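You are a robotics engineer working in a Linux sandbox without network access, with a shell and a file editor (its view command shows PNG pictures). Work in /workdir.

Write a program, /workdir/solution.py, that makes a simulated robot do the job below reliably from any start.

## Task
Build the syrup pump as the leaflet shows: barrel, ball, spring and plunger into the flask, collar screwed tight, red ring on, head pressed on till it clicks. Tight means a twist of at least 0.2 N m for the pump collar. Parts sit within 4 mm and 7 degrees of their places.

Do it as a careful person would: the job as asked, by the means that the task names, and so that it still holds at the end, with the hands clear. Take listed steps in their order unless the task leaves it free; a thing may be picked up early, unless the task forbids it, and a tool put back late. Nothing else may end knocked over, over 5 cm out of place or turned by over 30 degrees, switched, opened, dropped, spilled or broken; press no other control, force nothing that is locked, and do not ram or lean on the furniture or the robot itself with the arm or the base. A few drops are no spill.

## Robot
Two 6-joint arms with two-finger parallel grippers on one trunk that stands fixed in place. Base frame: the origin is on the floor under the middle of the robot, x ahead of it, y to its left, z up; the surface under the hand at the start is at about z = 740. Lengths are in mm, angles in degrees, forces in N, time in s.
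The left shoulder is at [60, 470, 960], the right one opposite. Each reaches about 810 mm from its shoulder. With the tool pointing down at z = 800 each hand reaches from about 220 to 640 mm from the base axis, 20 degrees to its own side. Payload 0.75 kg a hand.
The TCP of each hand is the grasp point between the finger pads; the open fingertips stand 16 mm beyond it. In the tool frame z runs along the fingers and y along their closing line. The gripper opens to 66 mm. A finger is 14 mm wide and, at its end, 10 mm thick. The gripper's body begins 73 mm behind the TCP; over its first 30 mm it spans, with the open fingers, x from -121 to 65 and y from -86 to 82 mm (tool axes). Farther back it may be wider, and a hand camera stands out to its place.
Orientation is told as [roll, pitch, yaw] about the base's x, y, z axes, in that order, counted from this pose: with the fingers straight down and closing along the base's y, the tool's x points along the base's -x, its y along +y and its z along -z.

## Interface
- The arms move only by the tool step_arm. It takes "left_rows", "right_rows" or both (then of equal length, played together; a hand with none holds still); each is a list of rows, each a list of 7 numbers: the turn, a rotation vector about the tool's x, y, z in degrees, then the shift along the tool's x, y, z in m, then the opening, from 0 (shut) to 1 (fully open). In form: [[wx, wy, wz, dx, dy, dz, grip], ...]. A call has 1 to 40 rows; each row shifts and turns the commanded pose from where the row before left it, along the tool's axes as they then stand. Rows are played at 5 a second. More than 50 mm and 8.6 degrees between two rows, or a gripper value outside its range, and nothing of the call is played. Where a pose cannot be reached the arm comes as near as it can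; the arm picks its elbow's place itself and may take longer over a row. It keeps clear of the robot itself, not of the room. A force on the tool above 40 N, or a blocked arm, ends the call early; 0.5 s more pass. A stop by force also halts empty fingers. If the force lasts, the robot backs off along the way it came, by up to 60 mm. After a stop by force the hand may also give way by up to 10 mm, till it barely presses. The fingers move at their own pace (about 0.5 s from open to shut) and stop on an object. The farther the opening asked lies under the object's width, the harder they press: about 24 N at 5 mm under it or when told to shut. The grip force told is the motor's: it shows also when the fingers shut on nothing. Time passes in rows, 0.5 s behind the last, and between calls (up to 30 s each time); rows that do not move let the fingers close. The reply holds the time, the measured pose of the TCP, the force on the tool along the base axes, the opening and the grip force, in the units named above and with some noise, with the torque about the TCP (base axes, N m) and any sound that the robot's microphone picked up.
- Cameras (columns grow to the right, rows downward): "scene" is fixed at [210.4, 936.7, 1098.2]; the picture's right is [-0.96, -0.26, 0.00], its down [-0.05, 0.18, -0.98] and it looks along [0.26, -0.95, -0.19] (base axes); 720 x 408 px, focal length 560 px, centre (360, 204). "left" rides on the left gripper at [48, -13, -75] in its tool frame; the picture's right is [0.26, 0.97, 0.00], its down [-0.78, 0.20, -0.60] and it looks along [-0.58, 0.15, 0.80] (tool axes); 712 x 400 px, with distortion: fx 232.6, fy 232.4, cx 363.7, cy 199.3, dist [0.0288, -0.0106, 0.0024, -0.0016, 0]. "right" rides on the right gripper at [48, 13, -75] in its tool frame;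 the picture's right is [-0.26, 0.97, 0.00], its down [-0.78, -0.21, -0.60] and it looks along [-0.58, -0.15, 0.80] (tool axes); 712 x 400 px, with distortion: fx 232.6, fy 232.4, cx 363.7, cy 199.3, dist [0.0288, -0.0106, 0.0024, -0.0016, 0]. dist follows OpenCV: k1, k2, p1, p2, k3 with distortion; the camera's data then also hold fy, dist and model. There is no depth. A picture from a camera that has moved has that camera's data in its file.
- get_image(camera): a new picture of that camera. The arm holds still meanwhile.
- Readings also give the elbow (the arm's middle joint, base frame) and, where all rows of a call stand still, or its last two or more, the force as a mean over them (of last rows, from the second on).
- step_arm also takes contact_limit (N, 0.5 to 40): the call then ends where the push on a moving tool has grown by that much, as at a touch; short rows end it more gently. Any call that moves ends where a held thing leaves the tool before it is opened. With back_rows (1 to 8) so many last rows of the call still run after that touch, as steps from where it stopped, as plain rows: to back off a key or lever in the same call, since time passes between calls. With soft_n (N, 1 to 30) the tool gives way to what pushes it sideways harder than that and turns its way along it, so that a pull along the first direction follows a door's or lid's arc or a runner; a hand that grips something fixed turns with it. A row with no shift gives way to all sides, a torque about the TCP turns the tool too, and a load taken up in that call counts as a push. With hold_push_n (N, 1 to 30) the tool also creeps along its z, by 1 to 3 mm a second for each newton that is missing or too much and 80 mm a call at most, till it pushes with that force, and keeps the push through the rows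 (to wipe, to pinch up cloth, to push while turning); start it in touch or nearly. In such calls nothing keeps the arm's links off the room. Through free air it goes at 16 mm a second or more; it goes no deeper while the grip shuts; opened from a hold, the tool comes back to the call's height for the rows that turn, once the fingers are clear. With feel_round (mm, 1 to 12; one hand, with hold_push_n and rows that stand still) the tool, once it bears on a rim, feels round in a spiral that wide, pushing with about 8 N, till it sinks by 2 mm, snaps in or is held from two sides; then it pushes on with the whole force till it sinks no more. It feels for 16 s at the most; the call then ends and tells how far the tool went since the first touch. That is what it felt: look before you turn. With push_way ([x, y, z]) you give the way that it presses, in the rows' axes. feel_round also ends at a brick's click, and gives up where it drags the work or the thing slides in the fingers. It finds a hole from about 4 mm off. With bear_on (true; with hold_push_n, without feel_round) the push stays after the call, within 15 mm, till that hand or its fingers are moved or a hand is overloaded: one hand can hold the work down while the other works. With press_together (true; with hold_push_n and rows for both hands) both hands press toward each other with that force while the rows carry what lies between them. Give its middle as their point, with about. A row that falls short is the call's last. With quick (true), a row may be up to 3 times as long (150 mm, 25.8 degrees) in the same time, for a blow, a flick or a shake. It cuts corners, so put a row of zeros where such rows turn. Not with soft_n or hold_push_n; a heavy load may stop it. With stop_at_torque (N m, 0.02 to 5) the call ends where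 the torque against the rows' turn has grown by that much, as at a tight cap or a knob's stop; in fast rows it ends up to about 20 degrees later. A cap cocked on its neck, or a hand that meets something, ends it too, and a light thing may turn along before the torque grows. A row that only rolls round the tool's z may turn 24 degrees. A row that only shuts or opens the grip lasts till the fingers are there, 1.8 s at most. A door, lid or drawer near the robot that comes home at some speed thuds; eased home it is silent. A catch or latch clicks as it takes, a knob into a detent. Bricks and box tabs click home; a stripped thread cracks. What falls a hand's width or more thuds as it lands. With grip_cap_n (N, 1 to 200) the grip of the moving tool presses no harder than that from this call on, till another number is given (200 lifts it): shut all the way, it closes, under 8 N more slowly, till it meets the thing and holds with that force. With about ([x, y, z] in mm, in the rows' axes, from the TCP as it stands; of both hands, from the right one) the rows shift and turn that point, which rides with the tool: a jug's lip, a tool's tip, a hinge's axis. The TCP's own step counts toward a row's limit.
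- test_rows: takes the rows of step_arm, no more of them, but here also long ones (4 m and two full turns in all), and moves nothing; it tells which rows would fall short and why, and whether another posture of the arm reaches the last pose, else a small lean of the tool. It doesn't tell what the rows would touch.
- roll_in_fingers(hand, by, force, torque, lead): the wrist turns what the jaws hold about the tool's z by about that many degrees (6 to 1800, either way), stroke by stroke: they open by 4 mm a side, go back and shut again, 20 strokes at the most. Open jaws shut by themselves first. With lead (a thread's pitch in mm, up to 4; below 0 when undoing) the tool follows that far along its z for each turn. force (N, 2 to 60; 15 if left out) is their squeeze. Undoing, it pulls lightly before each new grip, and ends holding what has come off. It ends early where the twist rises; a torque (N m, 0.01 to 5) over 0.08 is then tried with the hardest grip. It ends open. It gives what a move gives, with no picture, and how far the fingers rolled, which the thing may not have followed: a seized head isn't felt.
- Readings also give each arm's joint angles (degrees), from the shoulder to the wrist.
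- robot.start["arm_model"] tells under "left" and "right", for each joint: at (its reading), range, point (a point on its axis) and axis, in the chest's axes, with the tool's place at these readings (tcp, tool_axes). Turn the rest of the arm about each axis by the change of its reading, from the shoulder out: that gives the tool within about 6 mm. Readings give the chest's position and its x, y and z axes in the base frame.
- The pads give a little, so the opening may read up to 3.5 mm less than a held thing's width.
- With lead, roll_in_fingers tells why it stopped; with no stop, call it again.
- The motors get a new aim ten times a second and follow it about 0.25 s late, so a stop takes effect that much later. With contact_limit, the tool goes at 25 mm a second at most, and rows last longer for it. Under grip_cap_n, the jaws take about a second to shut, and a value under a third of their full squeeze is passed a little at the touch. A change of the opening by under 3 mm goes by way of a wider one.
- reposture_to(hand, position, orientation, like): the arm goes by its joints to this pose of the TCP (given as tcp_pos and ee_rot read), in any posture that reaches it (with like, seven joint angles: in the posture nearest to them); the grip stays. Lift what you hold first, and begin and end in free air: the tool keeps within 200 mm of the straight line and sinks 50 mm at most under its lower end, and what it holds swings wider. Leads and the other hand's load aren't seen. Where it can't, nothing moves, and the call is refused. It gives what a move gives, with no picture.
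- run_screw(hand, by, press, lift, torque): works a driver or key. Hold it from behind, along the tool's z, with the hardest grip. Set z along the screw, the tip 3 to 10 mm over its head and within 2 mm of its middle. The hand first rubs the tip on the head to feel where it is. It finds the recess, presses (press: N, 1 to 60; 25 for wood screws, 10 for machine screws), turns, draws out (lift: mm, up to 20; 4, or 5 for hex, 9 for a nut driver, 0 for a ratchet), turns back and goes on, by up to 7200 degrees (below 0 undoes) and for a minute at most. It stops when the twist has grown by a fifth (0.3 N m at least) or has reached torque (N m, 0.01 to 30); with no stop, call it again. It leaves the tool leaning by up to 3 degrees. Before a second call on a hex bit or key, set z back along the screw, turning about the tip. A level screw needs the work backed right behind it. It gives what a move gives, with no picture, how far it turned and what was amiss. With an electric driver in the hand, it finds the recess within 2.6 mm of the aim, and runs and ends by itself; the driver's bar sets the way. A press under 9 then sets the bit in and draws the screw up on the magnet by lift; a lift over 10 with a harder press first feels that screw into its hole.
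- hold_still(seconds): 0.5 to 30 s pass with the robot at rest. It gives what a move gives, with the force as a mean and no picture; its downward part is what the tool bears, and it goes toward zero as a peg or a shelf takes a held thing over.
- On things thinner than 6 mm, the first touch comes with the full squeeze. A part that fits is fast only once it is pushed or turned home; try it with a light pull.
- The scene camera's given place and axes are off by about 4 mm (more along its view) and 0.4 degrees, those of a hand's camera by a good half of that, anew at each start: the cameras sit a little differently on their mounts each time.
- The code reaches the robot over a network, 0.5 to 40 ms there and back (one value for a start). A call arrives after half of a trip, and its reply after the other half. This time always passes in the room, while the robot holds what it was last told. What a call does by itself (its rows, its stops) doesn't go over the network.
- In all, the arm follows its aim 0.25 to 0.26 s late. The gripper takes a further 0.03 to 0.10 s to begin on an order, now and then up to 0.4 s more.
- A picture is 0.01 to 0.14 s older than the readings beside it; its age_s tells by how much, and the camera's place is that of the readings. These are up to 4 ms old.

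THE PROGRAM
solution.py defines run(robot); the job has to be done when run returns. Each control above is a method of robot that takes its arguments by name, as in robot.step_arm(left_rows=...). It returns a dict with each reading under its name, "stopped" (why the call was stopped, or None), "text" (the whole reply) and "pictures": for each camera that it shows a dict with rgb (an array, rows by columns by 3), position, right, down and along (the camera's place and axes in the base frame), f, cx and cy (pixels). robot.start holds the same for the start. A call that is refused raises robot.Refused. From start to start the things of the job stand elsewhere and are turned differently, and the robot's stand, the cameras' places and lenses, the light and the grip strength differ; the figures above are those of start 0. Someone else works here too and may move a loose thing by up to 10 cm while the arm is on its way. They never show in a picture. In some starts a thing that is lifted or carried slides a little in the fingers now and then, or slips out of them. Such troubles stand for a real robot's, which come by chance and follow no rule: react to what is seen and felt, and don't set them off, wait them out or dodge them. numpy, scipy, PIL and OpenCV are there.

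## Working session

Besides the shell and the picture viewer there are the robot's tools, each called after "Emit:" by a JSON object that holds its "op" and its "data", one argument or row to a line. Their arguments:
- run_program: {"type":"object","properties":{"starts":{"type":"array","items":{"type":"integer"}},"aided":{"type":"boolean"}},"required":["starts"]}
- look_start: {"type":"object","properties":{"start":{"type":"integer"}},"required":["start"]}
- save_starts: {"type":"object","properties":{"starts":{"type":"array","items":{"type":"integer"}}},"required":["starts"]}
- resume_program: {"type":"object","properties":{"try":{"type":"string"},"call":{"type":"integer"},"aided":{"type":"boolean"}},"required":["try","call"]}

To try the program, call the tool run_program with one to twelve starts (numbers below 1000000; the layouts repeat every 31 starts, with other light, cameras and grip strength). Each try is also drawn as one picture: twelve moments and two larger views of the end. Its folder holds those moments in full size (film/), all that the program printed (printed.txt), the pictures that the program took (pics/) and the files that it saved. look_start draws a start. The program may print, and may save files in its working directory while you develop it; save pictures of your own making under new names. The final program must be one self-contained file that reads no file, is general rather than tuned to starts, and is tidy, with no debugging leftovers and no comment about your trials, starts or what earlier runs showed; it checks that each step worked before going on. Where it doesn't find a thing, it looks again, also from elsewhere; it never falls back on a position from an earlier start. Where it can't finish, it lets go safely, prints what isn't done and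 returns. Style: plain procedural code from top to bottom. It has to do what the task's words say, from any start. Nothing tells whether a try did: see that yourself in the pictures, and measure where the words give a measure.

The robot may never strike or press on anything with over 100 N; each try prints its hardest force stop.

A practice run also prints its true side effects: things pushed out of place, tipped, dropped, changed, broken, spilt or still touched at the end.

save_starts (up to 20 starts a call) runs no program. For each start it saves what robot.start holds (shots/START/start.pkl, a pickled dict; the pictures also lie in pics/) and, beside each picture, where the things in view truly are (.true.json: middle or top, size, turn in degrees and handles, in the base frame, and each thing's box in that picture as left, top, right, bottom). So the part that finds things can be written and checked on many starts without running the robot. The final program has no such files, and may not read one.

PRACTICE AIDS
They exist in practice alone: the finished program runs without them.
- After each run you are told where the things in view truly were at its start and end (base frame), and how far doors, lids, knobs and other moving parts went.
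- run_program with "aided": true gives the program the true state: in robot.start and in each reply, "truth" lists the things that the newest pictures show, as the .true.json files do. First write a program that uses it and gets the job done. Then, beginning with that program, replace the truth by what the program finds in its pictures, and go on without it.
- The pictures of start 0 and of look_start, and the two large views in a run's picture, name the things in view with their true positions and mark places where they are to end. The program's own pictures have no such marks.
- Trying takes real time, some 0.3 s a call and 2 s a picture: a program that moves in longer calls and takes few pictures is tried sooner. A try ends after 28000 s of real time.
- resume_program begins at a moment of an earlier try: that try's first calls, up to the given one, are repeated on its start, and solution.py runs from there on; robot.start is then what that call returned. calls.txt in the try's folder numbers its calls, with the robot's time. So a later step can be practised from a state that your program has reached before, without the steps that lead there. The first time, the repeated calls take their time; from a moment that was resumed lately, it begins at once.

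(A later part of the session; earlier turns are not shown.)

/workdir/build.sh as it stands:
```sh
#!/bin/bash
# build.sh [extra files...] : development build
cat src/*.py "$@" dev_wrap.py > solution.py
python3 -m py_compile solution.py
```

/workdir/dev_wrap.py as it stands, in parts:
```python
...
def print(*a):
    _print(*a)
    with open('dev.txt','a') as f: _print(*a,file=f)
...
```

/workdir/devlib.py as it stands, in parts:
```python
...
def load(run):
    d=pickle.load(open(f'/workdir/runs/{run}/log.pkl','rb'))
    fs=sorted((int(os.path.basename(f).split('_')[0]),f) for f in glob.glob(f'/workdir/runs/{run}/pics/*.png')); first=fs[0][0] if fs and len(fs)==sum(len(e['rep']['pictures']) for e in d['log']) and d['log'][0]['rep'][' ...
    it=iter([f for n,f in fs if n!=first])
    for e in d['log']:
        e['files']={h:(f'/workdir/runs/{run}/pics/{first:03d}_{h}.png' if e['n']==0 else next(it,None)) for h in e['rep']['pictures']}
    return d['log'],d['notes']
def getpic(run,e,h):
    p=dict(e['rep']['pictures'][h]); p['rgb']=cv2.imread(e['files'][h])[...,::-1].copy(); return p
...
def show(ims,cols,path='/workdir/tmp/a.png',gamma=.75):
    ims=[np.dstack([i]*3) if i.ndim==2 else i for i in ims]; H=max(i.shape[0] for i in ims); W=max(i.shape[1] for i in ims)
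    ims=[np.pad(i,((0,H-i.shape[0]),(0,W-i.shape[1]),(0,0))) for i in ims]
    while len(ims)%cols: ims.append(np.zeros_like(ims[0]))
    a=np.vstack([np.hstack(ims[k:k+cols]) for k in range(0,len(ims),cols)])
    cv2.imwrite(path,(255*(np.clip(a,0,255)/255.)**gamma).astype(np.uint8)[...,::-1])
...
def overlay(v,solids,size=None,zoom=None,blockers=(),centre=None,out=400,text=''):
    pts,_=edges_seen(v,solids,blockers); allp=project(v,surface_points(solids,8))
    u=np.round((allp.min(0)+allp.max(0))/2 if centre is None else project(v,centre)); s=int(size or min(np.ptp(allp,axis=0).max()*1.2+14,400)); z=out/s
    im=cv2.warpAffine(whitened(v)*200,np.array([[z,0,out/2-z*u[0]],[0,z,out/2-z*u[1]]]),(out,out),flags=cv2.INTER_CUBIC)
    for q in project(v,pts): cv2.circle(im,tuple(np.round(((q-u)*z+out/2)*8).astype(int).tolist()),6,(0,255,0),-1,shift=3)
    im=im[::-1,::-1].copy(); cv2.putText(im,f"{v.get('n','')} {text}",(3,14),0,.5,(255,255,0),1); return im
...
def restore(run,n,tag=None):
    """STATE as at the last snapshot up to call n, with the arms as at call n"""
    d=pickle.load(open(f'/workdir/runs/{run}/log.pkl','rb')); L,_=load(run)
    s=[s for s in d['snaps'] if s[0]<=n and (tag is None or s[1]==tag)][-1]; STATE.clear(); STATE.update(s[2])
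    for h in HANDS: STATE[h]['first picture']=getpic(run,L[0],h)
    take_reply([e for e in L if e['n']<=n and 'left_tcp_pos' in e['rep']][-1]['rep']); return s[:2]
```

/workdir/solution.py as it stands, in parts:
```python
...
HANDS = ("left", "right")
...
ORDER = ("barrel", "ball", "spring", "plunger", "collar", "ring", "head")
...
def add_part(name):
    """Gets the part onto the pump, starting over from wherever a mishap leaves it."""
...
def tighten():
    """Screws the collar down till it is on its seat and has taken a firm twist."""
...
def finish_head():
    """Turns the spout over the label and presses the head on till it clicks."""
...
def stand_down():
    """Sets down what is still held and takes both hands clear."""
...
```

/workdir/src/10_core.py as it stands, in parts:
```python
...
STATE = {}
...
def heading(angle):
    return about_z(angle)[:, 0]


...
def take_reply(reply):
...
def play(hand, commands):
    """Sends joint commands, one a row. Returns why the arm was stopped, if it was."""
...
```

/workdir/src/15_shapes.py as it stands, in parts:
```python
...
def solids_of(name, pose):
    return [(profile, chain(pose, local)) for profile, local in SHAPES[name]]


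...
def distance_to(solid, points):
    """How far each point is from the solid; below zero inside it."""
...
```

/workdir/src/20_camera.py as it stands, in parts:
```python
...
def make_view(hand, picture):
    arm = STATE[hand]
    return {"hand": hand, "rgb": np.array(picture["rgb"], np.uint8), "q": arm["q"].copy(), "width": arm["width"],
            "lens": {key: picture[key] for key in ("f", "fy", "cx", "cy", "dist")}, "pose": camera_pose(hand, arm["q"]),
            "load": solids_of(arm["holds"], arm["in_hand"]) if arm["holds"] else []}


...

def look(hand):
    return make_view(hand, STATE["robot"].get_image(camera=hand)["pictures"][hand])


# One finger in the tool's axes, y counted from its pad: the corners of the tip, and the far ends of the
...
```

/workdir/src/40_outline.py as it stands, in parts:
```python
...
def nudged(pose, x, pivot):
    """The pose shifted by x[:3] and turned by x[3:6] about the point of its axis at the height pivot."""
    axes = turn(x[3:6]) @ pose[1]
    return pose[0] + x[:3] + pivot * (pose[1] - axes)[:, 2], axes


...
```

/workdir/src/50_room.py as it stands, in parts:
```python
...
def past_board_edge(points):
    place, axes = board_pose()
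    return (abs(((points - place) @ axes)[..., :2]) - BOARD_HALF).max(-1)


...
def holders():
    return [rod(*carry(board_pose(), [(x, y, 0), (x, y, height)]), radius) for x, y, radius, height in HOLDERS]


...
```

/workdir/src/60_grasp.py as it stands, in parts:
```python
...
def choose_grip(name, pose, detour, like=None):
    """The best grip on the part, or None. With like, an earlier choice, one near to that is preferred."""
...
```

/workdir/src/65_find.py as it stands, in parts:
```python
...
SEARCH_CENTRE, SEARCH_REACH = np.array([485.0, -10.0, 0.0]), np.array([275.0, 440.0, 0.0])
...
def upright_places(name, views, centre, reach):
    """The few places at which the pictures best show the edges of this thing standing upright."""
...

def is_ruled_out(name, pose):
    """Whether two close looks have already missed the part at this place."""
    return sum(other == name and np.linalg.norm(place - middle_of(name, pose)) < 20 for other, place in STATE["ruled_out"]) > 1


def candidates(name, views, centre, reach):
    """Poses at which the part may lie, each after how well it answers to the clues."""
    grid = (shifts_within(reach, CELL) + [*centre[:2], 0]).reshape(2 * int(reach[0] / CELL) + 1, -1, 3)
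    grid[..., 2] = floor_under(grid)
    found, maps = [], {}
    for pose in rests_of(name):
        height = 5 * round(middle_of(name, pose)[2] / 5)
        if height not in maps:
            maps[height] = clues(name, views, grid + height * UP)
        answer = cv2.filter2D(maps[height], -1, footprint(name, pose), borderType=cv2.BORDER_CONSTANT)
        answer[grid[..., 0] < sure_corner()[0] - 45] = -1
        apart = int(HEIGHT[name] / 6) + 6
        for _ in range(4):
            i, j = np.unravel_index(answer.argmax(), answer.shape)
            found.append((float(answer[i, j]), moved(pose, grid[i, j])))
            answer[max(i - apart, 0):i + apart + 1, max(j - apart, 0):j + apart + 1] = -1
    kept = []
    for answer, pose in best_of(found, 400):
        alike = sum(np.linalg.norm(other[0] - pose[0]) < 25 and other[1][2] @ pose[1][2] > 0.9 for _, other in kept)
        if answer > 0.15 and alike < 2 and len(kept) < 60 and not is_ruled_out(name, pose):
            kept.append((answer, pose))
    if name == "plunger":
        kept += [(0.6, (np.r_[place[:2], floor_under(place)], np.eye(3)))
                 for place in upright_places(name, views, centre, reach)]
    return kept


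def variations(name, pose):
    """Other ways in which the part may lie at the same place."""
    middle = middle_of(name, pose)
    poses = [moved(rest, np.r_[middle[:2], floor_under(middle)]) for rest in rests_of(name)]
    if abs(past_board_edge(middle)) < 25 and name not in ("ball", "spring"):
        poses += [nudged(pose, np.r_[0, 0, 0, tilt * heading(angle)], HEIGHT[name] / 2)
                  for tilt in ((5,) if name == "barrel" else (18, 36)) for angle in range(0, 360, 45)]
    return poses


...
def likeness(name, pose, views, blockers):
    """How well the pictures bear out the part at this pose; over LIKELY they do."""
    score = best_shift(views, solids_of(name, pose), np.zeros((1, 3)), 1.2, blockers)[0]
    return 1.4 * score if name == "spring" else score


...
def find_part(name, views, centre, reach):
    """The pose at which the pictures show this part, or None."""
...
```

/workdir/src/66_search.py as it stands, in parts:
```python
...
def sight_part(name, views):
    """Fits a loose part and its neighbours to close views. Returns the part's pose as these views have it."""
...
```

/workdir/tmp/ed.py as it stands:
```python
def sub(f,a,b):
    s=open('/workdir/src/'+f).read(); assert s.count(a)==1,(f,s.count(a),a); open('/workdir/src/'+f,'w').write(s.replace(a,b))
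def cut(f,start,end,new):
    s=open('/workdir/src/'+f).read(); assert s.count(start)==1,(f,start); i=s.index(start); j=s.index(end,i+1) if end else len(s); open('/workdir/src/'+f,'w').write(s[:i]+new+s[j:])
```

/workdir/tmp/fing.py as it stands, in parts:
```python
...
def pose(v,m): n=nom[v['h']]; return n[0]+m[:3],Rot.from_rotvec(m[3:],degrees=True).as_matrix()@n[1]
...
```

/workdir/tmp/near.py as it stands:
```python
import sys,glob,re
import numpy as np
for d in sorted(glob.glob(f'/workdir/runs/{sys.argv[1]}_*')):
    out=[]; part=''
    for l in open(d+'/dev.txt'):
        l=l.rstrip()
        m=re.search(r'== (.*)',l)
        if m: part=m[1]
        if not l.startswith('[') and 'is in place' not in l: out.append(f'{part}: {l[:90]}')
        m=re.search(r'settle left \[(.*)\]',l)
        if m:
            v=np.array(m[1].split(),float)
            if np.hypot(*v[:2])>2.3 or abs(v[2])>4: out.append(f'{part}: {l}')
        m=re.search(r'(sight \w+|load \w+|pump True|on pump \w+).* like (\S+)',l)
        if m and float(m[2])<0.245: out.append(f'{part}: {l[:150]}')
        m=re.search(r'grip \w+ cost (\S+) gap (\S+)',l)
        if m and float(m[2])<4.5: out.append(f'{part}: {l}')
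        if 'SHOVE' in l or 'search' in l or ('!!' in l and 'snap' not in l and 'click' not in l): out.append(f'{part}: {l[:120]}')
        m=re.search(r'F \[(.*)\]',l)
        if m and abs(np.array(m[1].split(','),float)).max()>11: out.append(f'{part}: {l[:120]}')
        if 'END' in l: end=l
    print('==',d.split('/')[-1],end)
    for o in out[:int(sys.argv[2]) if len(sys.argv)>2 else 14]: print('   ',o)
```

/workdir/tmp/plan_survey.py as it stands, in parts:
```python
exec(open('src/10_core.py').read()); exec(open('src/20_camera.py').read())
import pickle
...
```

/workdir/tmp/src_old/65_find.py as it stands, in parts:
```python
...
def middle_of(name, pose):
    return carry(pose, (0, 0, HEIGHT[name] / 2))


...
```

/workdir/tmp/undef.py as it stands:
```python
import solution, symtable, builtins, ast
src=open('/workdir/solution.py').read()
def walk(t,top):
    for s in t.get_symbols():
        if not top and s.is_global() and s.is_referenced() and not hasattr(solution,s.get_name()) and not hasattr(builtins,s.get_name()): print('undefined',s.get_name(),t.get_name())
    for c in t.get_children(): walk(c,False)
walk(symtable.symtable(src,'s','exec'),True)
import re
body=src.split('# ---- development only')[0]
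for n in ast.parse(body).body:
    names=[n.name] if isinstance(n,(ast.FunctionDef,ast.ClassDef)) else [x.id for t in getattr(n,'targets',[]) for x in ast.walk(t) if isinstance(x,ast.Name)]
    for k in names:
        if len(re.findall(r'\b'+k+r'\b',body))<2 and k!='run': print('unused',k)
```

```bash
cd /workdir/tmp; cat > e.py <<'EOF'
from ed import *
sub('20_camera.py','''def look(hand):
    return''','''def look(hand):
    """A new view from the hand, once the arm has stopped swinging."""
    play(hand, [STATE[hand]["command"]])
    return''')
sub('65_find.py','''def is_ruled_out(name, pose):''','''def askew_in_cup():
    """The poses of a plunger that has been knocked but still leans in its cup."""
    upright = holders()[0][1]
    return [nudged(upright, np.r_[0, 0, 2, tilt * heading(angle)], 0) for tilt in (10, 19) for angle in range(0, 360, 20)]


def is_ruled_out(name, pose):''')
sub('65_find.py','''                 for place in upright_places(name, views, centre, reach)]
''','''                 for place in upright_places(name, views, centre, reach)]
        kept += [(0.5, pose) for pose in askew_in_cup()]
''')
sub('65_find.py','''    if abs(past_board_edge(middle)) < 25 and name''','''    if name == "plunger" and distance_to(holders()[0], pose[0][None])[0] < 10:
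        poses += askew_in_cup()
    if abs(past_board_edge(middle)) < 25 and name''')
EOF
python3 e.py; cd ..; cat > tmp/q208.py <<'EOF'
from devlib import *
import time
run='043_start208'; L,N=load(run)
def views(ns):
    V=[]
    for n in ns:
        e=[e for e in L if e['n']==n][0]; take_reply([x for x in L if x['n']<=n and 'left_tcp_pos' in x['rep']][-1]['rep'])
        h=e['kw']['camera']; v=make_view(h,getpic(run,e,h)); v['n']=n; V.append(v)
    return V
print(restore(run,239,'sight plunger'))
V=views([236,239]); t=time.time()
try: p=sight_part('plunger',V); print(p[0],p[1][:,2],middle_of('plunger',p),likeness('plunger',p,V,()),time.time()-t, STATE['things']['plunger'][0], holders()[0][1][0])
except Trouble as e: print(e)
ims=[overlay(v,solids_of('plunger',p)) for v in V]
g=choose_grip('plunger',STATE['things']['plunger'],6); print(g)
print(restore(run,239,'search plunger'))
V=views([242,244,246,248]); t=time.time()
p=find_part('plunger',V,np.r_[STATE['last place']['plunger'][:2],740],np.array([135.,135,0])); print(p[0],p[1][:,2],middle_of('plunger',p),likeness('plunger',p,V,()),time.time()-t)
ims+=[overlay(v,solids_of('plunger',p)) for v in V]
ns=[e['n'] for e in L if e['name']=='get_image' and 250<e['n']<292]; print(ns)
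V=views(ns); t=time.time()
p=find_part('plunger',V,SEARCH_CENTRE,SEARCH_REACH); print(p[0],p[1][:,2],middle_of('plunger',p),likeness('plunger',p,V,()),time.time()-t)
show(ims,3)
EOF
./py tmp/q208.py
```

```text
(239, 'sight plunger')
[ 509.37 -121.75  752.59] [-0.25 -0.16  0.95] [ 499.98 -127.51  787.91] 0.49629449074893367 0.7394876480102539 [ 509.37 -121.75  750.53] [ 508.58 -123.    748.  ]
{'cost': np.float64(7.210491871547889), 'hand': 'right', 'tool': (array([ 496.7 , -129.51,  816.81]), array([[-0.85, -0.52, -0.  ],
       [-0.52,  0.85,  0.  ],
       [ 0.  ,  0.  , -1.  ]])), 'pinch': (60, 10), 'opening': 26, 'gap': 30.0}
(239, 'search plunger')
[ 509.13 -121.35  751.69] [-0.25 -0.17  0.95] [ 500.   -127.49  787.02] 0.4592234523658583 2.4555280208587646
[252, 255, 257, 259, 261, 263, 265, 267, 272, 274, 276, 278, 280, 282, 285, 287]
[ 509.72 -123.58  752.53] [-0.26 -0.14  0.96] [ 500.14 -128.75  787.89] 0.42197865554317865 6.466586351394653
```

View /workdir/tmp/a.png

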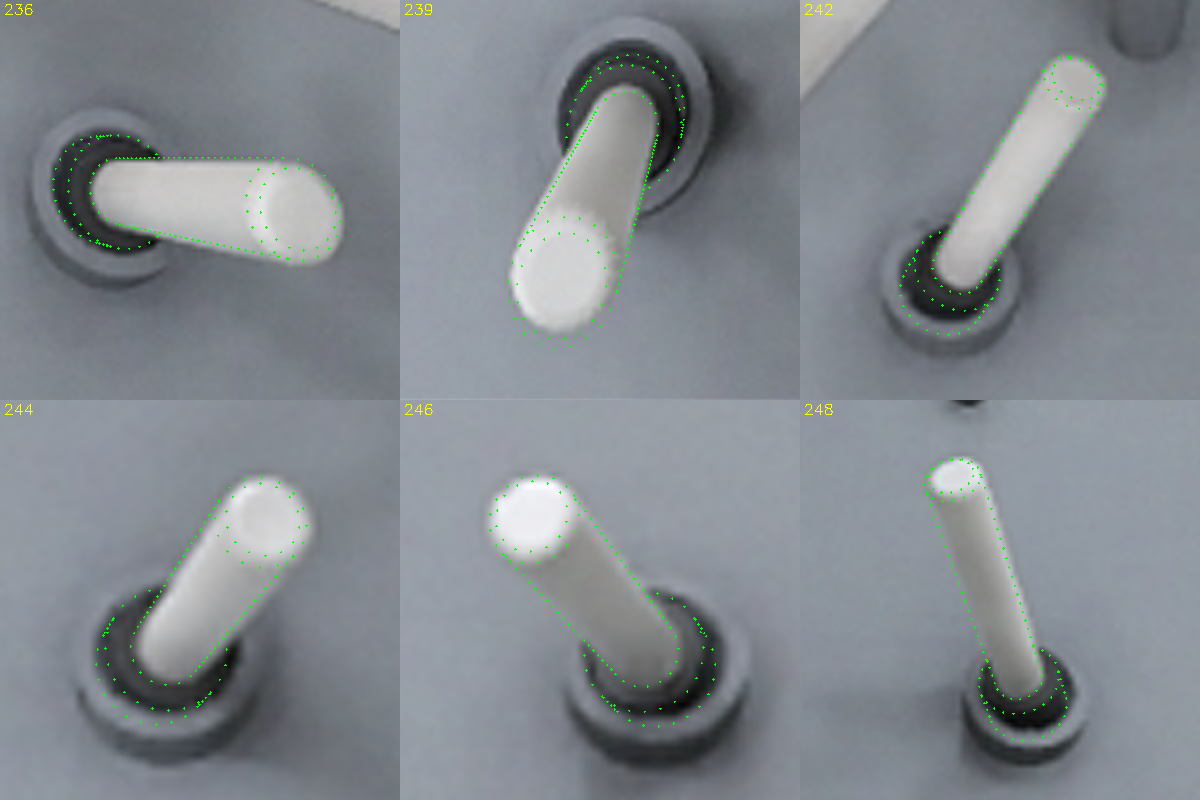

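```bash
cd /workdir; cat exp/bare.py; cat > exp/lean.py <<'EOF'
def _resume(robot):
    d=_pickle.load(open('/workdir/runs/043_start208/log.pkl','rb'))
    s=[s for s in d['snaps'] if s[1]=='take plunger'][1]
    STATE.clear(); STATE.update(s[2]); STATE['robot']=robot
    p=_pickle.load(open('/workdir/tmp/fp208.pkl','rb'))
    for h in HANDS: STATE[h]['first picture']=p[h]
    take_reply(robot.start)
    for name in ORDER[3:]:
        add_part(name)
        if name=='collar': tighten()
        if name=='head': finish_head()
        print(name,'done')
    stand_down()
EOF
cat > tmp/t.py <<'EOF'
from devlib import *
run='043_start208'; L,N=load(run)
d=pickle.load(open(f'/workdir/runs/{run}/log.pkl','rb')); print([s[:2] for s in d['snaps']][-8:])
pickle.dump({h:getpic(run,L[0],h) for h in HANDS},open('/workdir/tmp/fp208.pkl','wb'))
EOF
./py tmp/t.py; cat src/*.py dev_wrap.py exp/lean.py > solution.py; sed -n 225,240p runs/043_start208/calls.txt | cut -c1-100
```

```text
def _resume(robot):
    import glob
    here=robot.start['left_tcp_pos']
    for path in glob.glob('/workdir/runs/035_*/log.pkl'):
        d=_pickle.load(open(path,'rb'))
        s=[s for s in d['snaps'] if s[1]=='add ball'][0]
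        e=[e for e in d['log'] if e['n']<=s[0] and 'left_tcp_pos' in e['rep']][-1]
        if np.linalg.norm(np.subtract(e['rep']['left_tcp_pos'],here))<1.5: break
    else: raise SystemExit('no snapshot')
    print(path)
    STATE.clear(); STATE.update(s[2]); STATE['robot']=robot
    take_reply(robot.hold_still(seconds=0.5))
    for h in HANDS: STATE[h]['first picture']=robot.get_image(camera=h)['pictures'][h]
    mouth=on_pump(153)[0]; STATE['unchecked']=['none']; STATE['things']['none']=on_pump(0); SHAPES['none']=SHAPES['ball']
    for height in (110,135,160):
        view=look_from('left',mouth+height*UP,mouth)
        if view:
            print(height,bore_colours(view))
            barrel = solids_of("barrel", STATE["things"]["barrel"])
            shift = best_shift([view], barrel, shifts_within((4, 4, 0), 0.25), 1.2, in_front_of("barrel"))[1]
            rings = carry(moved(on_pump(90), shift), np.linspace(0.5, 9.5, 19)[:, None, None] * circle(36))
            print(100*sample(blur(whitened(view), 0.5), project(view, rings))[3:9].mean((0,1)))
[(204, 'put spring'), (209, 'pump'), (219, 'add plunger'), (219, 'take plunger'), (225, 'sight plunger'), (233, 'take plunger'), (239, 'sight plunger'), (239, 'search plunger')]
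225 358.7 s get_image
226 361.1 s step_arm
227 362.4 s step_arm
228 364.2 s step_arm
229 365.7 s step_arm
230 366.4 s step_arm
231 367.5 s step_arm
232 368.6 s step_arm
233 370.8 s step_arm
234 372.5 s step_arm
235 374.0 s step_arm
236 374.0 s get_image
237 374.7 s reposture_to
238 376.2 s step_arm
239 376.2 s get_image
240 377.9 s step_arm
```

Emit:
{"op": "resume_program", "data": {
  "try": "043_start208",
  "call": 233,
  "aided": true
}}

```text
start 208: the program ran to its end; ended at 923 s after 420 calls; force stops 0; side effects: none; picture: runs/045_start208/film.png
truly, at the start (base frame, mm): syrup flask middle [392.0, 208.0, 815.0], turned 156.0 degrees; pump barrel middle [544.0, -181.0, 760.0], turned -101.0 degrees; valve ball middle [484.0, -261.0, 754.0], turned 21.0 degrees; pump spring middle [552.0, -93.0, 763.0], turned 148.0 degrees; pump plunger middle [517.0, -126.0, 785.0], turned -93.0 degrees; portion ring middle [360.0, -6.0, 754.0], turned -157.0 degrees; pump collar middle [461.0, -308.0, 750.0], turned 6.0 degrees; pump head middle [677.0, -150.0, 754.0], turned 1.0 degrees; pump parts board middle [412.0, -126.0, 766.0], turned -93.0 degrees; pump leaflet middle [703.0, 140.0, 873.0], turned -93.0 degrees
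truly, at the end (base frame, mm): syrup flask middle [389.0, 208.0, 815.0], turned 151.0 degrees; pump plunger middle [389.0, 209.0, 906.0], turned 3.0 degrees; portion ring middle [389.0, 209.0, 903.0], turned -145.0 degrees; pump collar middle [389.0, 208.0, 886.0], turned 14.0 degrees; pump head middle [399.0, 226.0, 945.0], turned 150.0 degrees; scrap tray middle [485.0, 710.0, 755.0], turned -90.0 degrees
plunger done
collar done
ring done
head done
```

```bash
cd /workdir; cat runs/045_start208/dev.txt | cut -c1-200 | head -30; ./build.sh; python3 tmp/undef.py
```

```text
[0 372s] == add plunger
[8 379s] sight plunger moved [-2.46 -2.48  1.55] ax [-0.  0.  1.] like 0.47
[8 379s] grip right cost 6.1 gap 30.0 pinch (60, 10) tilt 0
[17 390s] load plunger like 0.45 d [ 0.72  0.03 -0.21] lean -0.0>0.4 y 0.3 w 8.5 <err [-9.5  3.4  2.4] tilt 0/1>
[17 390s] took plunger [('right', 8.5, 32.7)]
[17 390s] put down right
[20 396s] load plunger like 0.50 d [0.11 0.4  0.02] lean 0.4>0.6 y 0.7 w 8.5 <err [-9.8  3.1 -0.1] tilt 0/1>
[24 402s] let go plunger held at [1.18 2.71 0.5 ] F [-0.6, -0.4, -0.4]
[36 420s] sight plunger moved [2.01 1.89 1.08] ax [-0.  0.  1.] like 0.49
[36 420s] grip left cost 0.5 gap 30.0 pinch (60, 10) tilt 0
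[44 431s] load plunger like 0.54 d [-0.05  0.07 -0.33] lean -0.3>0.2 y 0.1 w 8.4 <err [-7.6  1.5  1.3] tilt 0/0>
[44 431s] took plunger [('left', 8.4, 33.1)]
[44 431s] put on plunger lean 0 angle 135 end 131
[50 441s] load plunger like 0.55 d [ 0.36 -0.1  -0.18] lean 0.2>0.6 y -0.2 w 8.4 <err [-9.5  1.4  0.5] tilt 0/1>
[50 441s] pump True d [-0.17 -0.21  0.29] like 0.59 
[60 452s] load plunger like 0.49 d [ 0.26  0.09 -1.49] lean 0.6>3.0 y -0.5 w 8.4 <err [-9.4  1.3  2. ] tilt 3/1>
[60 452s] let go plunger held at [0.29 0.24 3.43] F [0.8, -0.8, 2.5]
[70 462s] pump True d [ 0.19  0.08 -1.34] like 0.53 
[70 462s] on pump plunger True at [ -0.1   -0.13 128.63] tilt 0.4 yaw 0.0 like 0.45 <true d[-1.  1.] low 129.0 tilt 0 relyaw 163>
plunger done
[70 462s] == add collar
[78 472s] sight collar moved [-0.18  0.21  2.24] ax [-0. -0.  1.] like 0.57
[78 472s] grip right cost 6.6 gap 16.4 pinch (10, 43) tilt 0
[81 477s] settle left [1.34 0.38 1.35]
[83 479s] settle left [1.38 0.57 0.7 ]
[87 482s] load collar like 0.50 d [-1.1  -0.07 -0.44] lean 0.3>1.0 y 0.5 w 41.8 <err [-8.7  3.2  2. ] tilt 1/0>
[87 482s] took collar [('right', 41.8, 33.2)]
[87 482s] put down right
[90 489s] load collar like 0.49 d [-0.05  0.01  0.04] lean 1.0>1.2 y 0.5 w 41.8 <err [-9.4  3.   0.5] tilt 0/1>
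[93 493s] let go collar held at [-0.34  0.32  1.03] F [0.0, -0.2, -0.3]
```

Emit:
{"op": "run_program", "data": {
  "starts": [211,212,213,214,215,216,217,218,219,220,221,222],
  "aided": true
}}

```text
start 211: the program ran to its end; ended at 845 s after 642 calls; force stops 0; side effects: none; picture: runs/046_start211/film.png
truly, at the start (base frame, mm): syrup flask middle [555.0, 287.0, 815.0], turned -52.0 degrees; pump barrel middle [575.0, -140.0, 760.0], turned 22.0 degrees; valve ball middle [381.0, 4.0, 754.0], turned 118.0 degrees; pump spring middle [423.0, -44.0, 763.0], turned 96.0 degrees; pump plunger middle [578.0, -28.0, 785.0], turned -87.0 degrees; portion ring middle [455.0, 89.0, 754.0], turned -170.0 degrees; pump collar middle [498.0, -136.0, 758.0], turned -51.0 degrees; pump head middle [549.0, 128.0, 751.0], turned 125.0 degrees; pump parts board middle [473.0, -38.0, 766.0], turned -87.0 degrees
truly, at the end (base frame, mm): syrup flask middle [554.0, 288.0, 815.0], turned -52.0 degrees; pump plunger middle [554.0, 287.0, 906.0], turned -175.0 degrees; portion ring middle [554.0, 288.0, 903.0], turned -141.0 degrees; pump collar middle [554.0, 288.0, 886.0], turned 13.0 degrees; pump head middle [538.0, 275.0, 945.0], turned -53.0 degrees
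the barrel is in place
the ball is in place
the spring is in place
the plunger is in place
the collar is not where it was
the collar is in place
the ring is in place
the head is in place

start 212: the program ran to its end; ended at 894 s after 656 calls; force stops 0; side effects: none; picture: runs/046_start212/film.png
truly, at the start (base frame, mm): syrup flask middle [407.0, 158.0, 815.0], turned -160.0 degrees; pump barrel middle [453.0, -82.0, 760.0], turned 131.0 degrees; pump spring middle [319.0, -176.0, 763.0], turned 148.0 degrees; pump plunger middle [480.0, -130.0, 785.0], turned -90.0 degrees; portion ring middle [317.0, -22.0, 754.0], turned 74.0 degrees; pump collar middle [418.0, 53.0, 750.0], turned 169.0 degrees; pump head middle [392.0, -231.0, 762.0], turned 102.0 degrees; pump parts board middle [375.0, -135.0, 766.0], turned -90.0 degrees; pump leaflet middle [654.0, 197.0, 873.0], turned -92.0 degrees
truly, at the end (base frame, mm): syrup flask middle [407.0, 158.0, 815.0], turned -161.0 degrees; pump plunger middle [407.0, 158.0, 906.0], turned -18.0 degrees; portion ring middle [407.0, 159.0, 903.0], turned 83.0 degrees; pump collar middle [407.0, 158.0, 886.0], turned 164.0 degrees; pump head middle [400.0, 177.0, 945.0], turned -160.0 degrees; scrap tray middle [435.0, 710.0, 755.0], turned -90.0 degrees
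the barrel is in place
the ball is in place
the spring is in place
the plunger is in place
the collar is in place
the ring is in place
the head is in place

start 213: the program ran to its end; ended at 474 s after 341 calls; force stops 0; side effects: none; picture: runs/046_start213/film.png
truly, at the start (base frame, mm): syrup flask middle [367.0, 241.0, 815.0], turned 119.0 degrees; pump barrel middle [538.0, 106.0, 752.0], turned -24.0 degrees; valve ball middle [401.0, -269.0, 754.0], turned -44.0 degrees; pump spring middle [256.0, -269.0, 747.0], turned 88.0 degrees; pump plunger middle [539.0, -151.0, 785.0], turned -89.0 degrees; portion ring middle [431.0, 104.0, 746.0], turned 106.0 degrees; pump collar middle [590.0, -143.0, 758.0], turned 40.0 degrees; pump head middle [349.0, 101.0, 754.0], turned -53.0 degrees; pump parts board middle [434.0, -158.0, 766.0], turned -89.0 degrees; pump leaflet middle [720.0, 123.0, 873.0], turned -90.0 degrees
truly, at the end (base frame, mm): syrup flask middle [367.0, 241.0, 815.0], turned 119.0 degrees; pump barrel middle [367.0, 241.0, 824.0], turned -13.0 degrees; valve ball middle [401.0, -269.0, 754.0], turned -44.0 degrees; pump spring middle [256.0, -269.0, 747.0], turned 88.0 degrees; pump plunger middle [539.0, -151.0, 785.0], turned -89.0 degrees; portion ring middle [431.0, 104.0, 746.0], turned 106.0 degrees; pump collar middle [590.0, -143.0, 758.0], turned 40.0 degrees; pump head middle [349.0, 101.0, 754.0], turned -53.0 degrees
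the barrel is not in its place
the barrel is not where it was
Not done: barrel, ball, spring, plunger, collar, ring, head, because the barrel is not to be found

start 214: the program ran to its end; ended at 815 s after 601 calls; force stops 0; side effects: none; picture: runs/046_start214/film.png
truly, at the start (base frame, mm): syrup flask middle [347.0, 151.0, 815.0], turned -157.0 degrees; pump barrel middle [383.0, -204.0, 760.0], turned 144.0 degrees; valve ball middle [335.0, -107.0, 754.0], turned -100.0 degrees; pump spring middle [486.0, -175.0, 763.0], turned -39.0 degrees; pump plunger middle [480.0, -130.0, 785.0], turned -90.0 degrees; portion ring middle [360.0, 35.0, 746.0], turned -18.0 degrees; pump collar middle [485.0, 115.0, 750.0], turned 116.0 degrees; pump head middle [402.0, -40.0, 762.0], turned 28.0 degrees; pump parts board middle [375.0, -135.0, 766.0], turned -90.0 degrees; pump leaflet middle [663.0, 197.0, 873.0], turned -92.0 degrees
truly, at the end (base frame, mm): syrup flask middle [346.0, 152.0, 815.0], turned -158.0 degrees; portion ring middle [345.0, 151.0, 903.0], turned -3.0 degrees; pump collar middle [346.0, 152.0, 886.0], turned 116.0 degrees; pump head middle [336.0, 169.0, 946.0], turned -158.0 degrees; scrap tray middle [435.0, 710.0, 755.0], turned -90.0 degrees
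the barrel is in place
the ball is in place
the spring is in place
the plunger is in place
the collar is in place
the ring is in place
the head is in place

start 215: the program ran to its end; ended at 840 s after 643 calls; force stops 0; side effects: none; picture: runs/046_start215/film.png
truly, at the start (base frame, mm): syrup flask middle [407.0, 275.0, 815.0], turned -26.0 degrees; pump barrel middle [570.0, 25.0, 760.0], turned -70.0 degrees; pump spring middle [303.0, -151.0, 755.0], turned -145.0 degrees; pump plunger middle [587.0, -87.0, 785.0], turned -89.0 degrees; portion ring middle [444.0, 27.0, 754.0], turned 81.0 degrees; pump collar middle [566.0, -193.0, 758.0], turned 137.0 degrees; pump head middle [441.0, 124.0, 754.0], turned -102.0 degrees; pump parts board middle [482.0, -93.0, 766.0], turned -89.0 degrees
truly, at the end (base frame, mm): syrup flask middle [406.0, 275.0, 815.0], turned -27.0 degrees; pump plunger middle [405.0, 275.0, 906.0], turned 18.0 degrees; portion ring middle [405.0, 276.0, 903.0], turned 107.0 degrees; pump collar middle [406.0, 275.0, 886.0], turned 175.0 degrees; pump head middle [396.0, 257.0, 945.0], turned -27.0 degrees
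the barrel is in place
the ball is in place
the spring is in place
the plunger is in place
the collar is in place
the ring is not where it was
the ring is in place
the head is in place

start 216: the program ran to its end; ended at 855 s after 631 calls; force stops 0; side effects: none; picture: runs/046_start216/film.png
truly, at the start (base frame, mm): syrup flask middle [513.0, 212.0, 815.0], turned 180.0 degrees; pump barrel middle [485.0, 113.0, 752.0], turned 108.0 degrees; valve ball middle [495.0, -84.0, 754.0], turned 9.0 degrees; pump spring middle [465.0, -185.0, 763.0], turned -40.0 degrees; pump plunger middle [630.0, -80.0, 785.0], turned -90.0 degrees; portion ring middle [592.0, 222.0, 746.0], turned -125.0 degrees; pump collar middle [514.0, -9.0, 758.0], turned 108.0 degrees; pump head middle [491.0, -266.0, 754.0], turned 86.0 degrees; pump parts board middle [525.0, -85.0, 766.0], turned -90.0 degrees
truly, at the end (base frame, mm): syrup flask middle [512.0, 212.0, 815.0], turned 178.0 degrees; pump plunger middle [512.0, 213.0, 906.0], turned 26.0 degrees; portion ring middle [512.0, 212.0, 903.0], turned 62.0 degrees; pump collar middle [512.0, 212.0, 886.0], turned 100.0 degrees; pump head middle [513.0, 232.0, 945.0], turned 177.0 degrees
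the barrel is in place
the ball is in place
the spring is in place
the plunger is in place
the collar is in place
the ring is in place
the head is in place

start 217: the program ran to its end; ended at 870 s after 627 calls; force stops 0; side effects: none; picture: runs/046_start217/film.png
truly, at the start (base frame, mm): syrup flask middle [575.0, 216.0, 815.0], turned -19.0 degrees; pump barrel middle [454.0, 215.0, 752.0], turned 60.0 degrees; valve ball middle [343.0, 29.0, 754.0], turned -52.0 degrees; pump spring middle [406.0, -182.0, 755.0], turned -76.0 degrees; pump plunger middle [570.0, -10.0, 785.0], turned -88.0 degrees; portion ring middle [386.0, 94.0, 754.0], turned 46.0 degrees; pump collar middle [443.0, -111.0, 758.0], turned -59.0 degrees; pump head middle [573.0, -118.0, 762.0], turned -59.0 degrees; pump parts board middle [466.0, -19.0, 766.0], turned -88.0 degrees; pump leaflet middle [762.0, 223.0, 873.0], turned -88.0 degrees
truly, at the end (base frame, mm): syrup flask middle [575.0, 216.0, 815.0], turned -19.0 degrees; pump plunger middle [575.0, 216.0, 906.0], turned -139.0 degrees; portion ring middle [574.0, 216.0, 903.0], turned 65.0 degrees; pump collar middle [575.0, 216.0, 886.0], turned -38.0 degrees; pump head middle [568.0, 197.0, 945.0], turned -19.0 degrees
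the barrel is in place
the ball is in place
the spring is in place
the plunger is in place
the collar is in place
the ring is in place
the head is in place

start 218: the program ran to its end; ended at 893 s after 681 calls; force stops 0; side effects: none; picture: runs/046_start218/film.png
truly, at the start (base frame, mm): syrup flask middle [428.0, 176.0, 815.0], turned -158.0 degrees; pump barrel middle [396.0, -93.0, 760.0], turned 36.0 degrees; valve ball middle [488.0, -104.0, 754.0], turned 58.0 degrees; pump spring middle [429.0, -281.0, 763.0], turned -130.0 degrees; pump plunger middle [480.0, -180.0, 785.0], turned -90.0 degrees; portion ring middle [276.0, 30.0, 746.0], turned 60.0 degrees; pump collar middle [493.0, 62.0, 750.0], turned -86.0 degrees; pump head middle [549.0, -232.0, 762.0], turned 96.0 degrees; pump parts board middle [375.0, -185.0, 766.0], turned -90.0 degrees
truly, at the end (base frame, mm): syrup flask middle [428.0, 176.0, 815.0], turned -159.0 degrees; pump plunger middle [428.0, 176.0, 906.0], turned -12.0 degrees; portion ring middle [428.0, 177.0, 903.0], turned 46.0 degrees; pump collar middle [428.0, 176.0, 886.0], turned -86.0 degrees; pump head middle [422.0, 195.0, 946.0], turned -158.0 degrees; pump parts board middle [375.0, -185.0, 766.0], turned -90.0 degrees
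the barrel is in place
the ball is in place
the spring is in place
the plunger is in place
the collar is in place
the ring is in place
the head is in place

start 219: the program ran to its end; ended at 716 s after 548 calls; force stops 0; side effects: none; picture: runs/046_start219/film.png
truly, at the start (base frame, mm): syrup flask middle [313.0, 289.0, 815.0], turned 31.0 degrees; pump barrel middle [413.0, -77.0, 760.0], turned -123.0 degrees; valve ball middle [287.0, -178.0, 754.0], turned -26.0 degrees; pump spring middle [446.0, 2.0, 763.0], turned -44.0 degrees; pump plunger middle [483.0, -61.0, 785.0], turned -95.0 degrees; portion ring middle [261.0, 175.0, 746.0], turned 98.0 degrees; pump collar middle [521.0, -152.0, 758.0], turned -108.0 degrees; pump head middle [327.0, 144.0, 754.0], turned -34.0 degrees; pump parts board middle [378.0, -58.0, 766.0], turned -95.0 degrees; pump leaflet middle [585.0, 363.0, 873.0], turned -96.0 degrees
truly, at the end (base frame, mm): syrup flask middle [311.0, 290.0, 815.0], turned 29.0 degrees; pump plunger middle [311.0, 290.0, 906.0], turned -53.0 degrees; portion ring middle [311.0, 290.0, 903.0], turned 118.0 degrees; pump collar middle [311.0, 290.0, 886.0], turned -54.0 degrees; pump head middle [320.0, 272.0, 945.0], turned 28.0 degrees; pump leaflet middle [585.0, 363.0, 873.0], turned -96.0 degrees
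the barrel is in place
the ball is in place
the spring is in place
the plunger is in place
the collar is in place
the ring is in place
the head is in place

start 220: the program ran to its end; ended at 838 s after 615 calls; force stops 0; side effects: none; picture: runs/046_start220/film.png
truly, at the start (base frame, mm): syrup flask middle [416.0, 280.0, 815.0], turned -86.0 degrees; pump barrel middle [622.0, 76.0, 755.0], turned 31.0 degrees; valve ball middle [560.0, -233.0, 746.0], turned 158.0 degrees; pump spring middle [306.0, -138.0, 755.0], turned 123.0 degrees; pump plunger middle [583.0, -78.0, 785.0], turned -91.0 degrees; portion ring middle [537.0, 25.0, 754.0], turned -116.0 degrees; pump collar middle [436.0, 20.0, 758.0], turned 137.0 degrees; pump head middle [612.0, 1.0, 762.0], turned 69.0 degrees; pump parts board middle [478.0, -82.0, 766.0], turned -91.0 degrees; pump leaflet middle [766.0, 179.0, 873.0], turned -91.0 degrees
truly, at the end (base frame, mm): syrup flask middle [416.0, 281.0, 815.0], turned -86.0 degrees; pump plunger middle [415.0, 281.0, 906.0], turned -39.0 degrees; portion ring middle [415.0, 281.0, 903.0], turned -103.0 degrees; pump collar middle [416.0, 281.0, 886.0], turned 158.0 degrees; pump head middle [396.0, 279.0, 945.0], turned -86.0 degrees
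the barrel is in place
the ball is in place
the spring is in place
the plunger is in place
the collar is in place
the ring is in place
the head is not where it was
the head is in place

start 221: the program ran to its end; ended at 995 s after 709 calls; force stops 0; side effects: none; picture: runs/046_start221/film.png
truly, at the start (base frame, mm): syrup flask middle [401.0, 123.0, 815.0], turned -89.0 degrees; pump barrel middle [319.0, -207.0, 760.0], turned 60.0 degrees; valve ball middle [508.0, -146.0, 754.0], turned -78.0 degrees; pump spring middle [275.0, -289.0, 747.0], turned 0.0 degrees; pump plunger middle [480.0, -130.0, 785.0], turned -90.0 degrees; portion ring middle [303.0, -38.0, 754.0], turned -131.0 degrees; pump collar middle [405.0, -287.0, 754.0], turned -53.0 degrees; pump head middle [366.0, -121.0, 762.0], turned 124.0 degrees; pump parts board middle [375.0, -135.0, 766.0], turned -90.0 degrees; pump leaflet middle [647.0, 115.0, 873.0], turned -90.0 degrees
truly, at the end (base frame, mm): syrup flask middle [401.0, 123.0, 815.0], turned -89.0 degrees; pump plunger middle [401.0, 124.0, 906.0], turned -10.0 degrees; portion ring middle [401.0, 124.0, 903.0], turned -115.0 degrees; pump collar middle [401.0, 123.0, 886.0], turned -144.0 degrees; pump head middle [381.0, 123.0, 945.0], turned -89.0 degrees
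the barrel is in place
the ball is in place
the spring is in place
the plunger is in place
the collar is in place
the ring is in place
the head is in place

start 222: the program ran to its end; ended at 844 s after 649 calls; force stops 0; side effects: none; picture: runs/046_start222/film.png
truly, at the start (base frame, mm): syrup flask middle [381.0, 149.0, 815.0], turned -102.0 degrees; pump barrel middle [461.0, 7.0, 760.0], turned 21.0 degrees; valve ball middle [301.0, -45.0, 754.0], turned 72.0 degrees; pump spring middle [380.0, -258.0, 755.0], turned 99.0 degrees; pump plunger middle [530.0, -80.0, 785.0], turned -90.0 degrees; portion ring middle [480.0, 194.0, 746.0], turned 78.0 degrees; pump collar middle [471.0, -170.0, 758.0], turned 141.0 degrees; pump head middle [566.0, -251.0, 754.0], turned -54.0 degrees; pump parts board middle [425.0, -85.0, 766.0], turned -90.0 degrees; pump leaflet middle [705.0, 152.0, 873.0], turned -89.0 degrees
truly, at the end (base frame, mm): syrup flask middle [381.0, 150.0, 815.0], turned -103.0 degrees; pump plunger middle [380.0, 150.0, 906.0], turned 136.0 degrees; portion ring middle [380.0, 150.0, 903.0], turned -30.0 degrees; pump collar middle [381.0, 150.0, 886.0], turned 152.0 degrees; pump head middle [360.0, 155.0, 945.0], turned -103.0 degrees
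the barrel is in place
the ball is in place
the spring is in place
the plunger is in place
the collar is not where it was
the collar is in place
the ring is in place
the head is in place
```

```bash
cd /workdir; cat runs/046_start213/dev.txt | cut -c1-220; python3 tmp/near.py 046
```

```text
[70 79s] found {'flask': [375.0, 235.0, 815.0], 'ring': [437.0, 97.0, 747.0], 'ball': [399.0, -276.0, 754.0], 'collar': [592.0, -155.0, 758.0], 'head': [370.0, 107.0, 755.0], 'barrel': [546.0, 98.0, 753.0], 'plunger': [5
[70 79s] == add barrel
[77 117s] sight barrel moved [-0.5  -3.64 -0.17] ax [-0.43 -0.9   0.07] like 0.37
[77 117s] grip left cost 4.5 gap 30.0 pinch (108, 23.5) tilt 12
[85 128s] load barrel like 0.33 d [-1.77 -0.06  0.68] lean 85.6>86.7 y 0.2 w 22.6 <err [  7.1 -10.    0.6] tilt 86/86>
[85 128s] took barrel [('left', 22.6, 32.6)]
[85 128s] put on barrel lean 87 angle 255 end 53
[92 138s] load barrel like 0.54 d [ 0.04  0.04 -0.32] lean 86.7>86.1 y 0.3 w 22.6 <err [ 9.2 -7.8  2.5] tilt 0/1>
[92 138s] pump True d [ 0.66 -2.03 -0.73] like 0.53 
[103 155s] load barrel like 0.34 d [-0.62  0.37  3.71] lean 86.1>84.9 y 0.2 w 22.6 <err [  8.6 -10.8   1.1] tilt 1/0>
[103 155s] let go barrel held at [-0.04 -3.81 37.79] F [-3.4, 2.2, 3.8]
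[113 166s] pump True d [0.35 0.   0.81] like 0.48 
[113 166s] on pump barrel True at [-3.44  3.21 16.43] tilt 1.8 yaw -0.1 like 0.57 <true d[0. 0.] low 15.0 tilt 0 relyaw -132>
the barrel is not in its place
the barrel is not where it was
[133 202s] regain
[133 202s] search barrel
Not done: barrel, ball, spring, plunger, collar, ring, head, because the barrel is not to be found
[337 465s] regain
[341 474s] END cpu 71
== 046_start211 [642 845s] END cpu 101
    add plunger: [262 364s] load plunger like 0.20 d [-0.06 -0.02  0.26] lean -39.9>-40.7 y -0.1 w 8.7 <err [ 2.  -2.4  0.1] tilt 1/1>
    add collar: the collar is not where it was
    add collar: [281 386s] search collar
    add ring: [530 698s] load ring like 0.22 d [ 0.17 -0.07 -0.33] lean 0.4>-0.0 y 0.5 w 20.5 <err [ 1.8 -2.5  0.1] tilt 1/1>
== 046_start212 [656 894s] END cpu 104
    add ball: [199 298s] load ball like 0.24 d [0.35 0.14 0.  ] lean 0.0>0.0 y 0.0 w 9.8 <err [-3.4 -1.1 -2. ] tilt 0/25>
    add ring: [540 738s] load ring like 0.21 d [ 0.37 -0.15 -0.6 ] lean 0.6>-0.4 y -0.8 w 20.5 <err [-4.2 -0.6 -0.3] tilt 1/1>
== 046_start213 [341 474s] END cpu 71
    add barrel: the barrel is not in its place
    add barrel: the barrel is not where it was
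    add barrel: [133 202s] search barrel
    add barrel: Not done: barrel, ball, spring, plunger, collar, ring, head, because the barrel is not to 
== 046_start214 [601 815s] END cpu 94
    add ring: [516 703s] load ring like 0.16 d [ 1.07 -0.15 -2.05] lean 5.0>2.8 y -0.2 w 20.4 <err [-6.3  0.4  1.3] tilt 2/5>
== 046_start215 [643 840s] END cpu 92
    add ring: the ring is not where it was
    add ring: [505 662s] search ring
    add ring: [556 727s] load ring like 0.22 d [ 0.17 -0.   -0.08] lean -10.0>-10.6 y -0.0 w 20.7 <err [-3.3  3.2 -0.3] tilt 0/0>
== 046_start216 [631 855s] END cpu 103
    add barrel: [126 198s] load barrel like 0.18 d [0.56 0.18 1.34] lean 105.9>102.6 y -0.5 w 22.4 <err [2.4 4.  3.2] tilt 3/1>
== 046_start217 [627 870s] END cpu 96
    add barrel: [106 166s] load barrel like 0.24 d [ 0.04 -0.1  -0.31] lean 105.4>105.6 y 0.2 w 22.5 <err [5.2 1.2 1.1] tilt 1/1>
    add ring: [497 681s] load ring like 0.24 d [ 0.19 -0.07 -0.24] lean -9.7>-10.3 y -0.2 w 20.5 <err [5.3 1.9 0.3] tilt 1/0>
    add head: [518 709s] SHOVE head ('head', array([25.98, 15.  ,  0.  ]), 'right') tilt 28
== 046_start218 [681 893s] END cpu 110
    add ring: [571 746s] load ring like 0.20 d [ 0.23 -0.05 -0.44] lean 1.0>-0.0 y 0.3 w 21.0 <err [-1.1  0.1 -0.8] tilt 1/0>
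== 046_start219 [548 716s] END cpu 80
== 046_start220 [615 838s] END cpu 101
    add ball: [194 294s] load ball like 0.20 d [-0.49  0.11 -0.  ] lean 0.0>0.0 y -0.0 w 9.9 <err [-0.2 -0.5 -2.7] tilt 0/12>
    add ring: [516 699s] load ring like 0.21 d [ 0.57 -0.14 -0.78] lean -19.6>-20.6 y -0.3 w 20.4 <err [-3.2  1.  -0.9] tilt 1/1>
    add head: the head is not where it was
    add head: [533 719s] search head
== 046_start221 [709 995s] END cpu 123
    add ring: [579 814s] load ring like 0.18 d [ 0.27 -0.11 -0.6 ] lean 4.0>1.6 y -1.0 w 20.9 <err [ 2.  -5.7 -0. ] tilt 3/5>
== 046_start222 [649 844s] END cpu 97
    add barrel: [77 118s] grip left cost 9.7 gap 3.7 pinch (108, 23.5) tilt 15
    add barrel: [91 134s] settle left [-0.02 -2.38  2.53]
    add collar: the collar is not where it was
    add collar: [309 415s] search collar
    add ring: [537 696s] load ring like 0.22 d [ 0.95 -0.13  1.55] lean 0.4>0.1 y -0.2 w 20.4 <err [-6.5  3.3  0.4] tilt 0/1>
```

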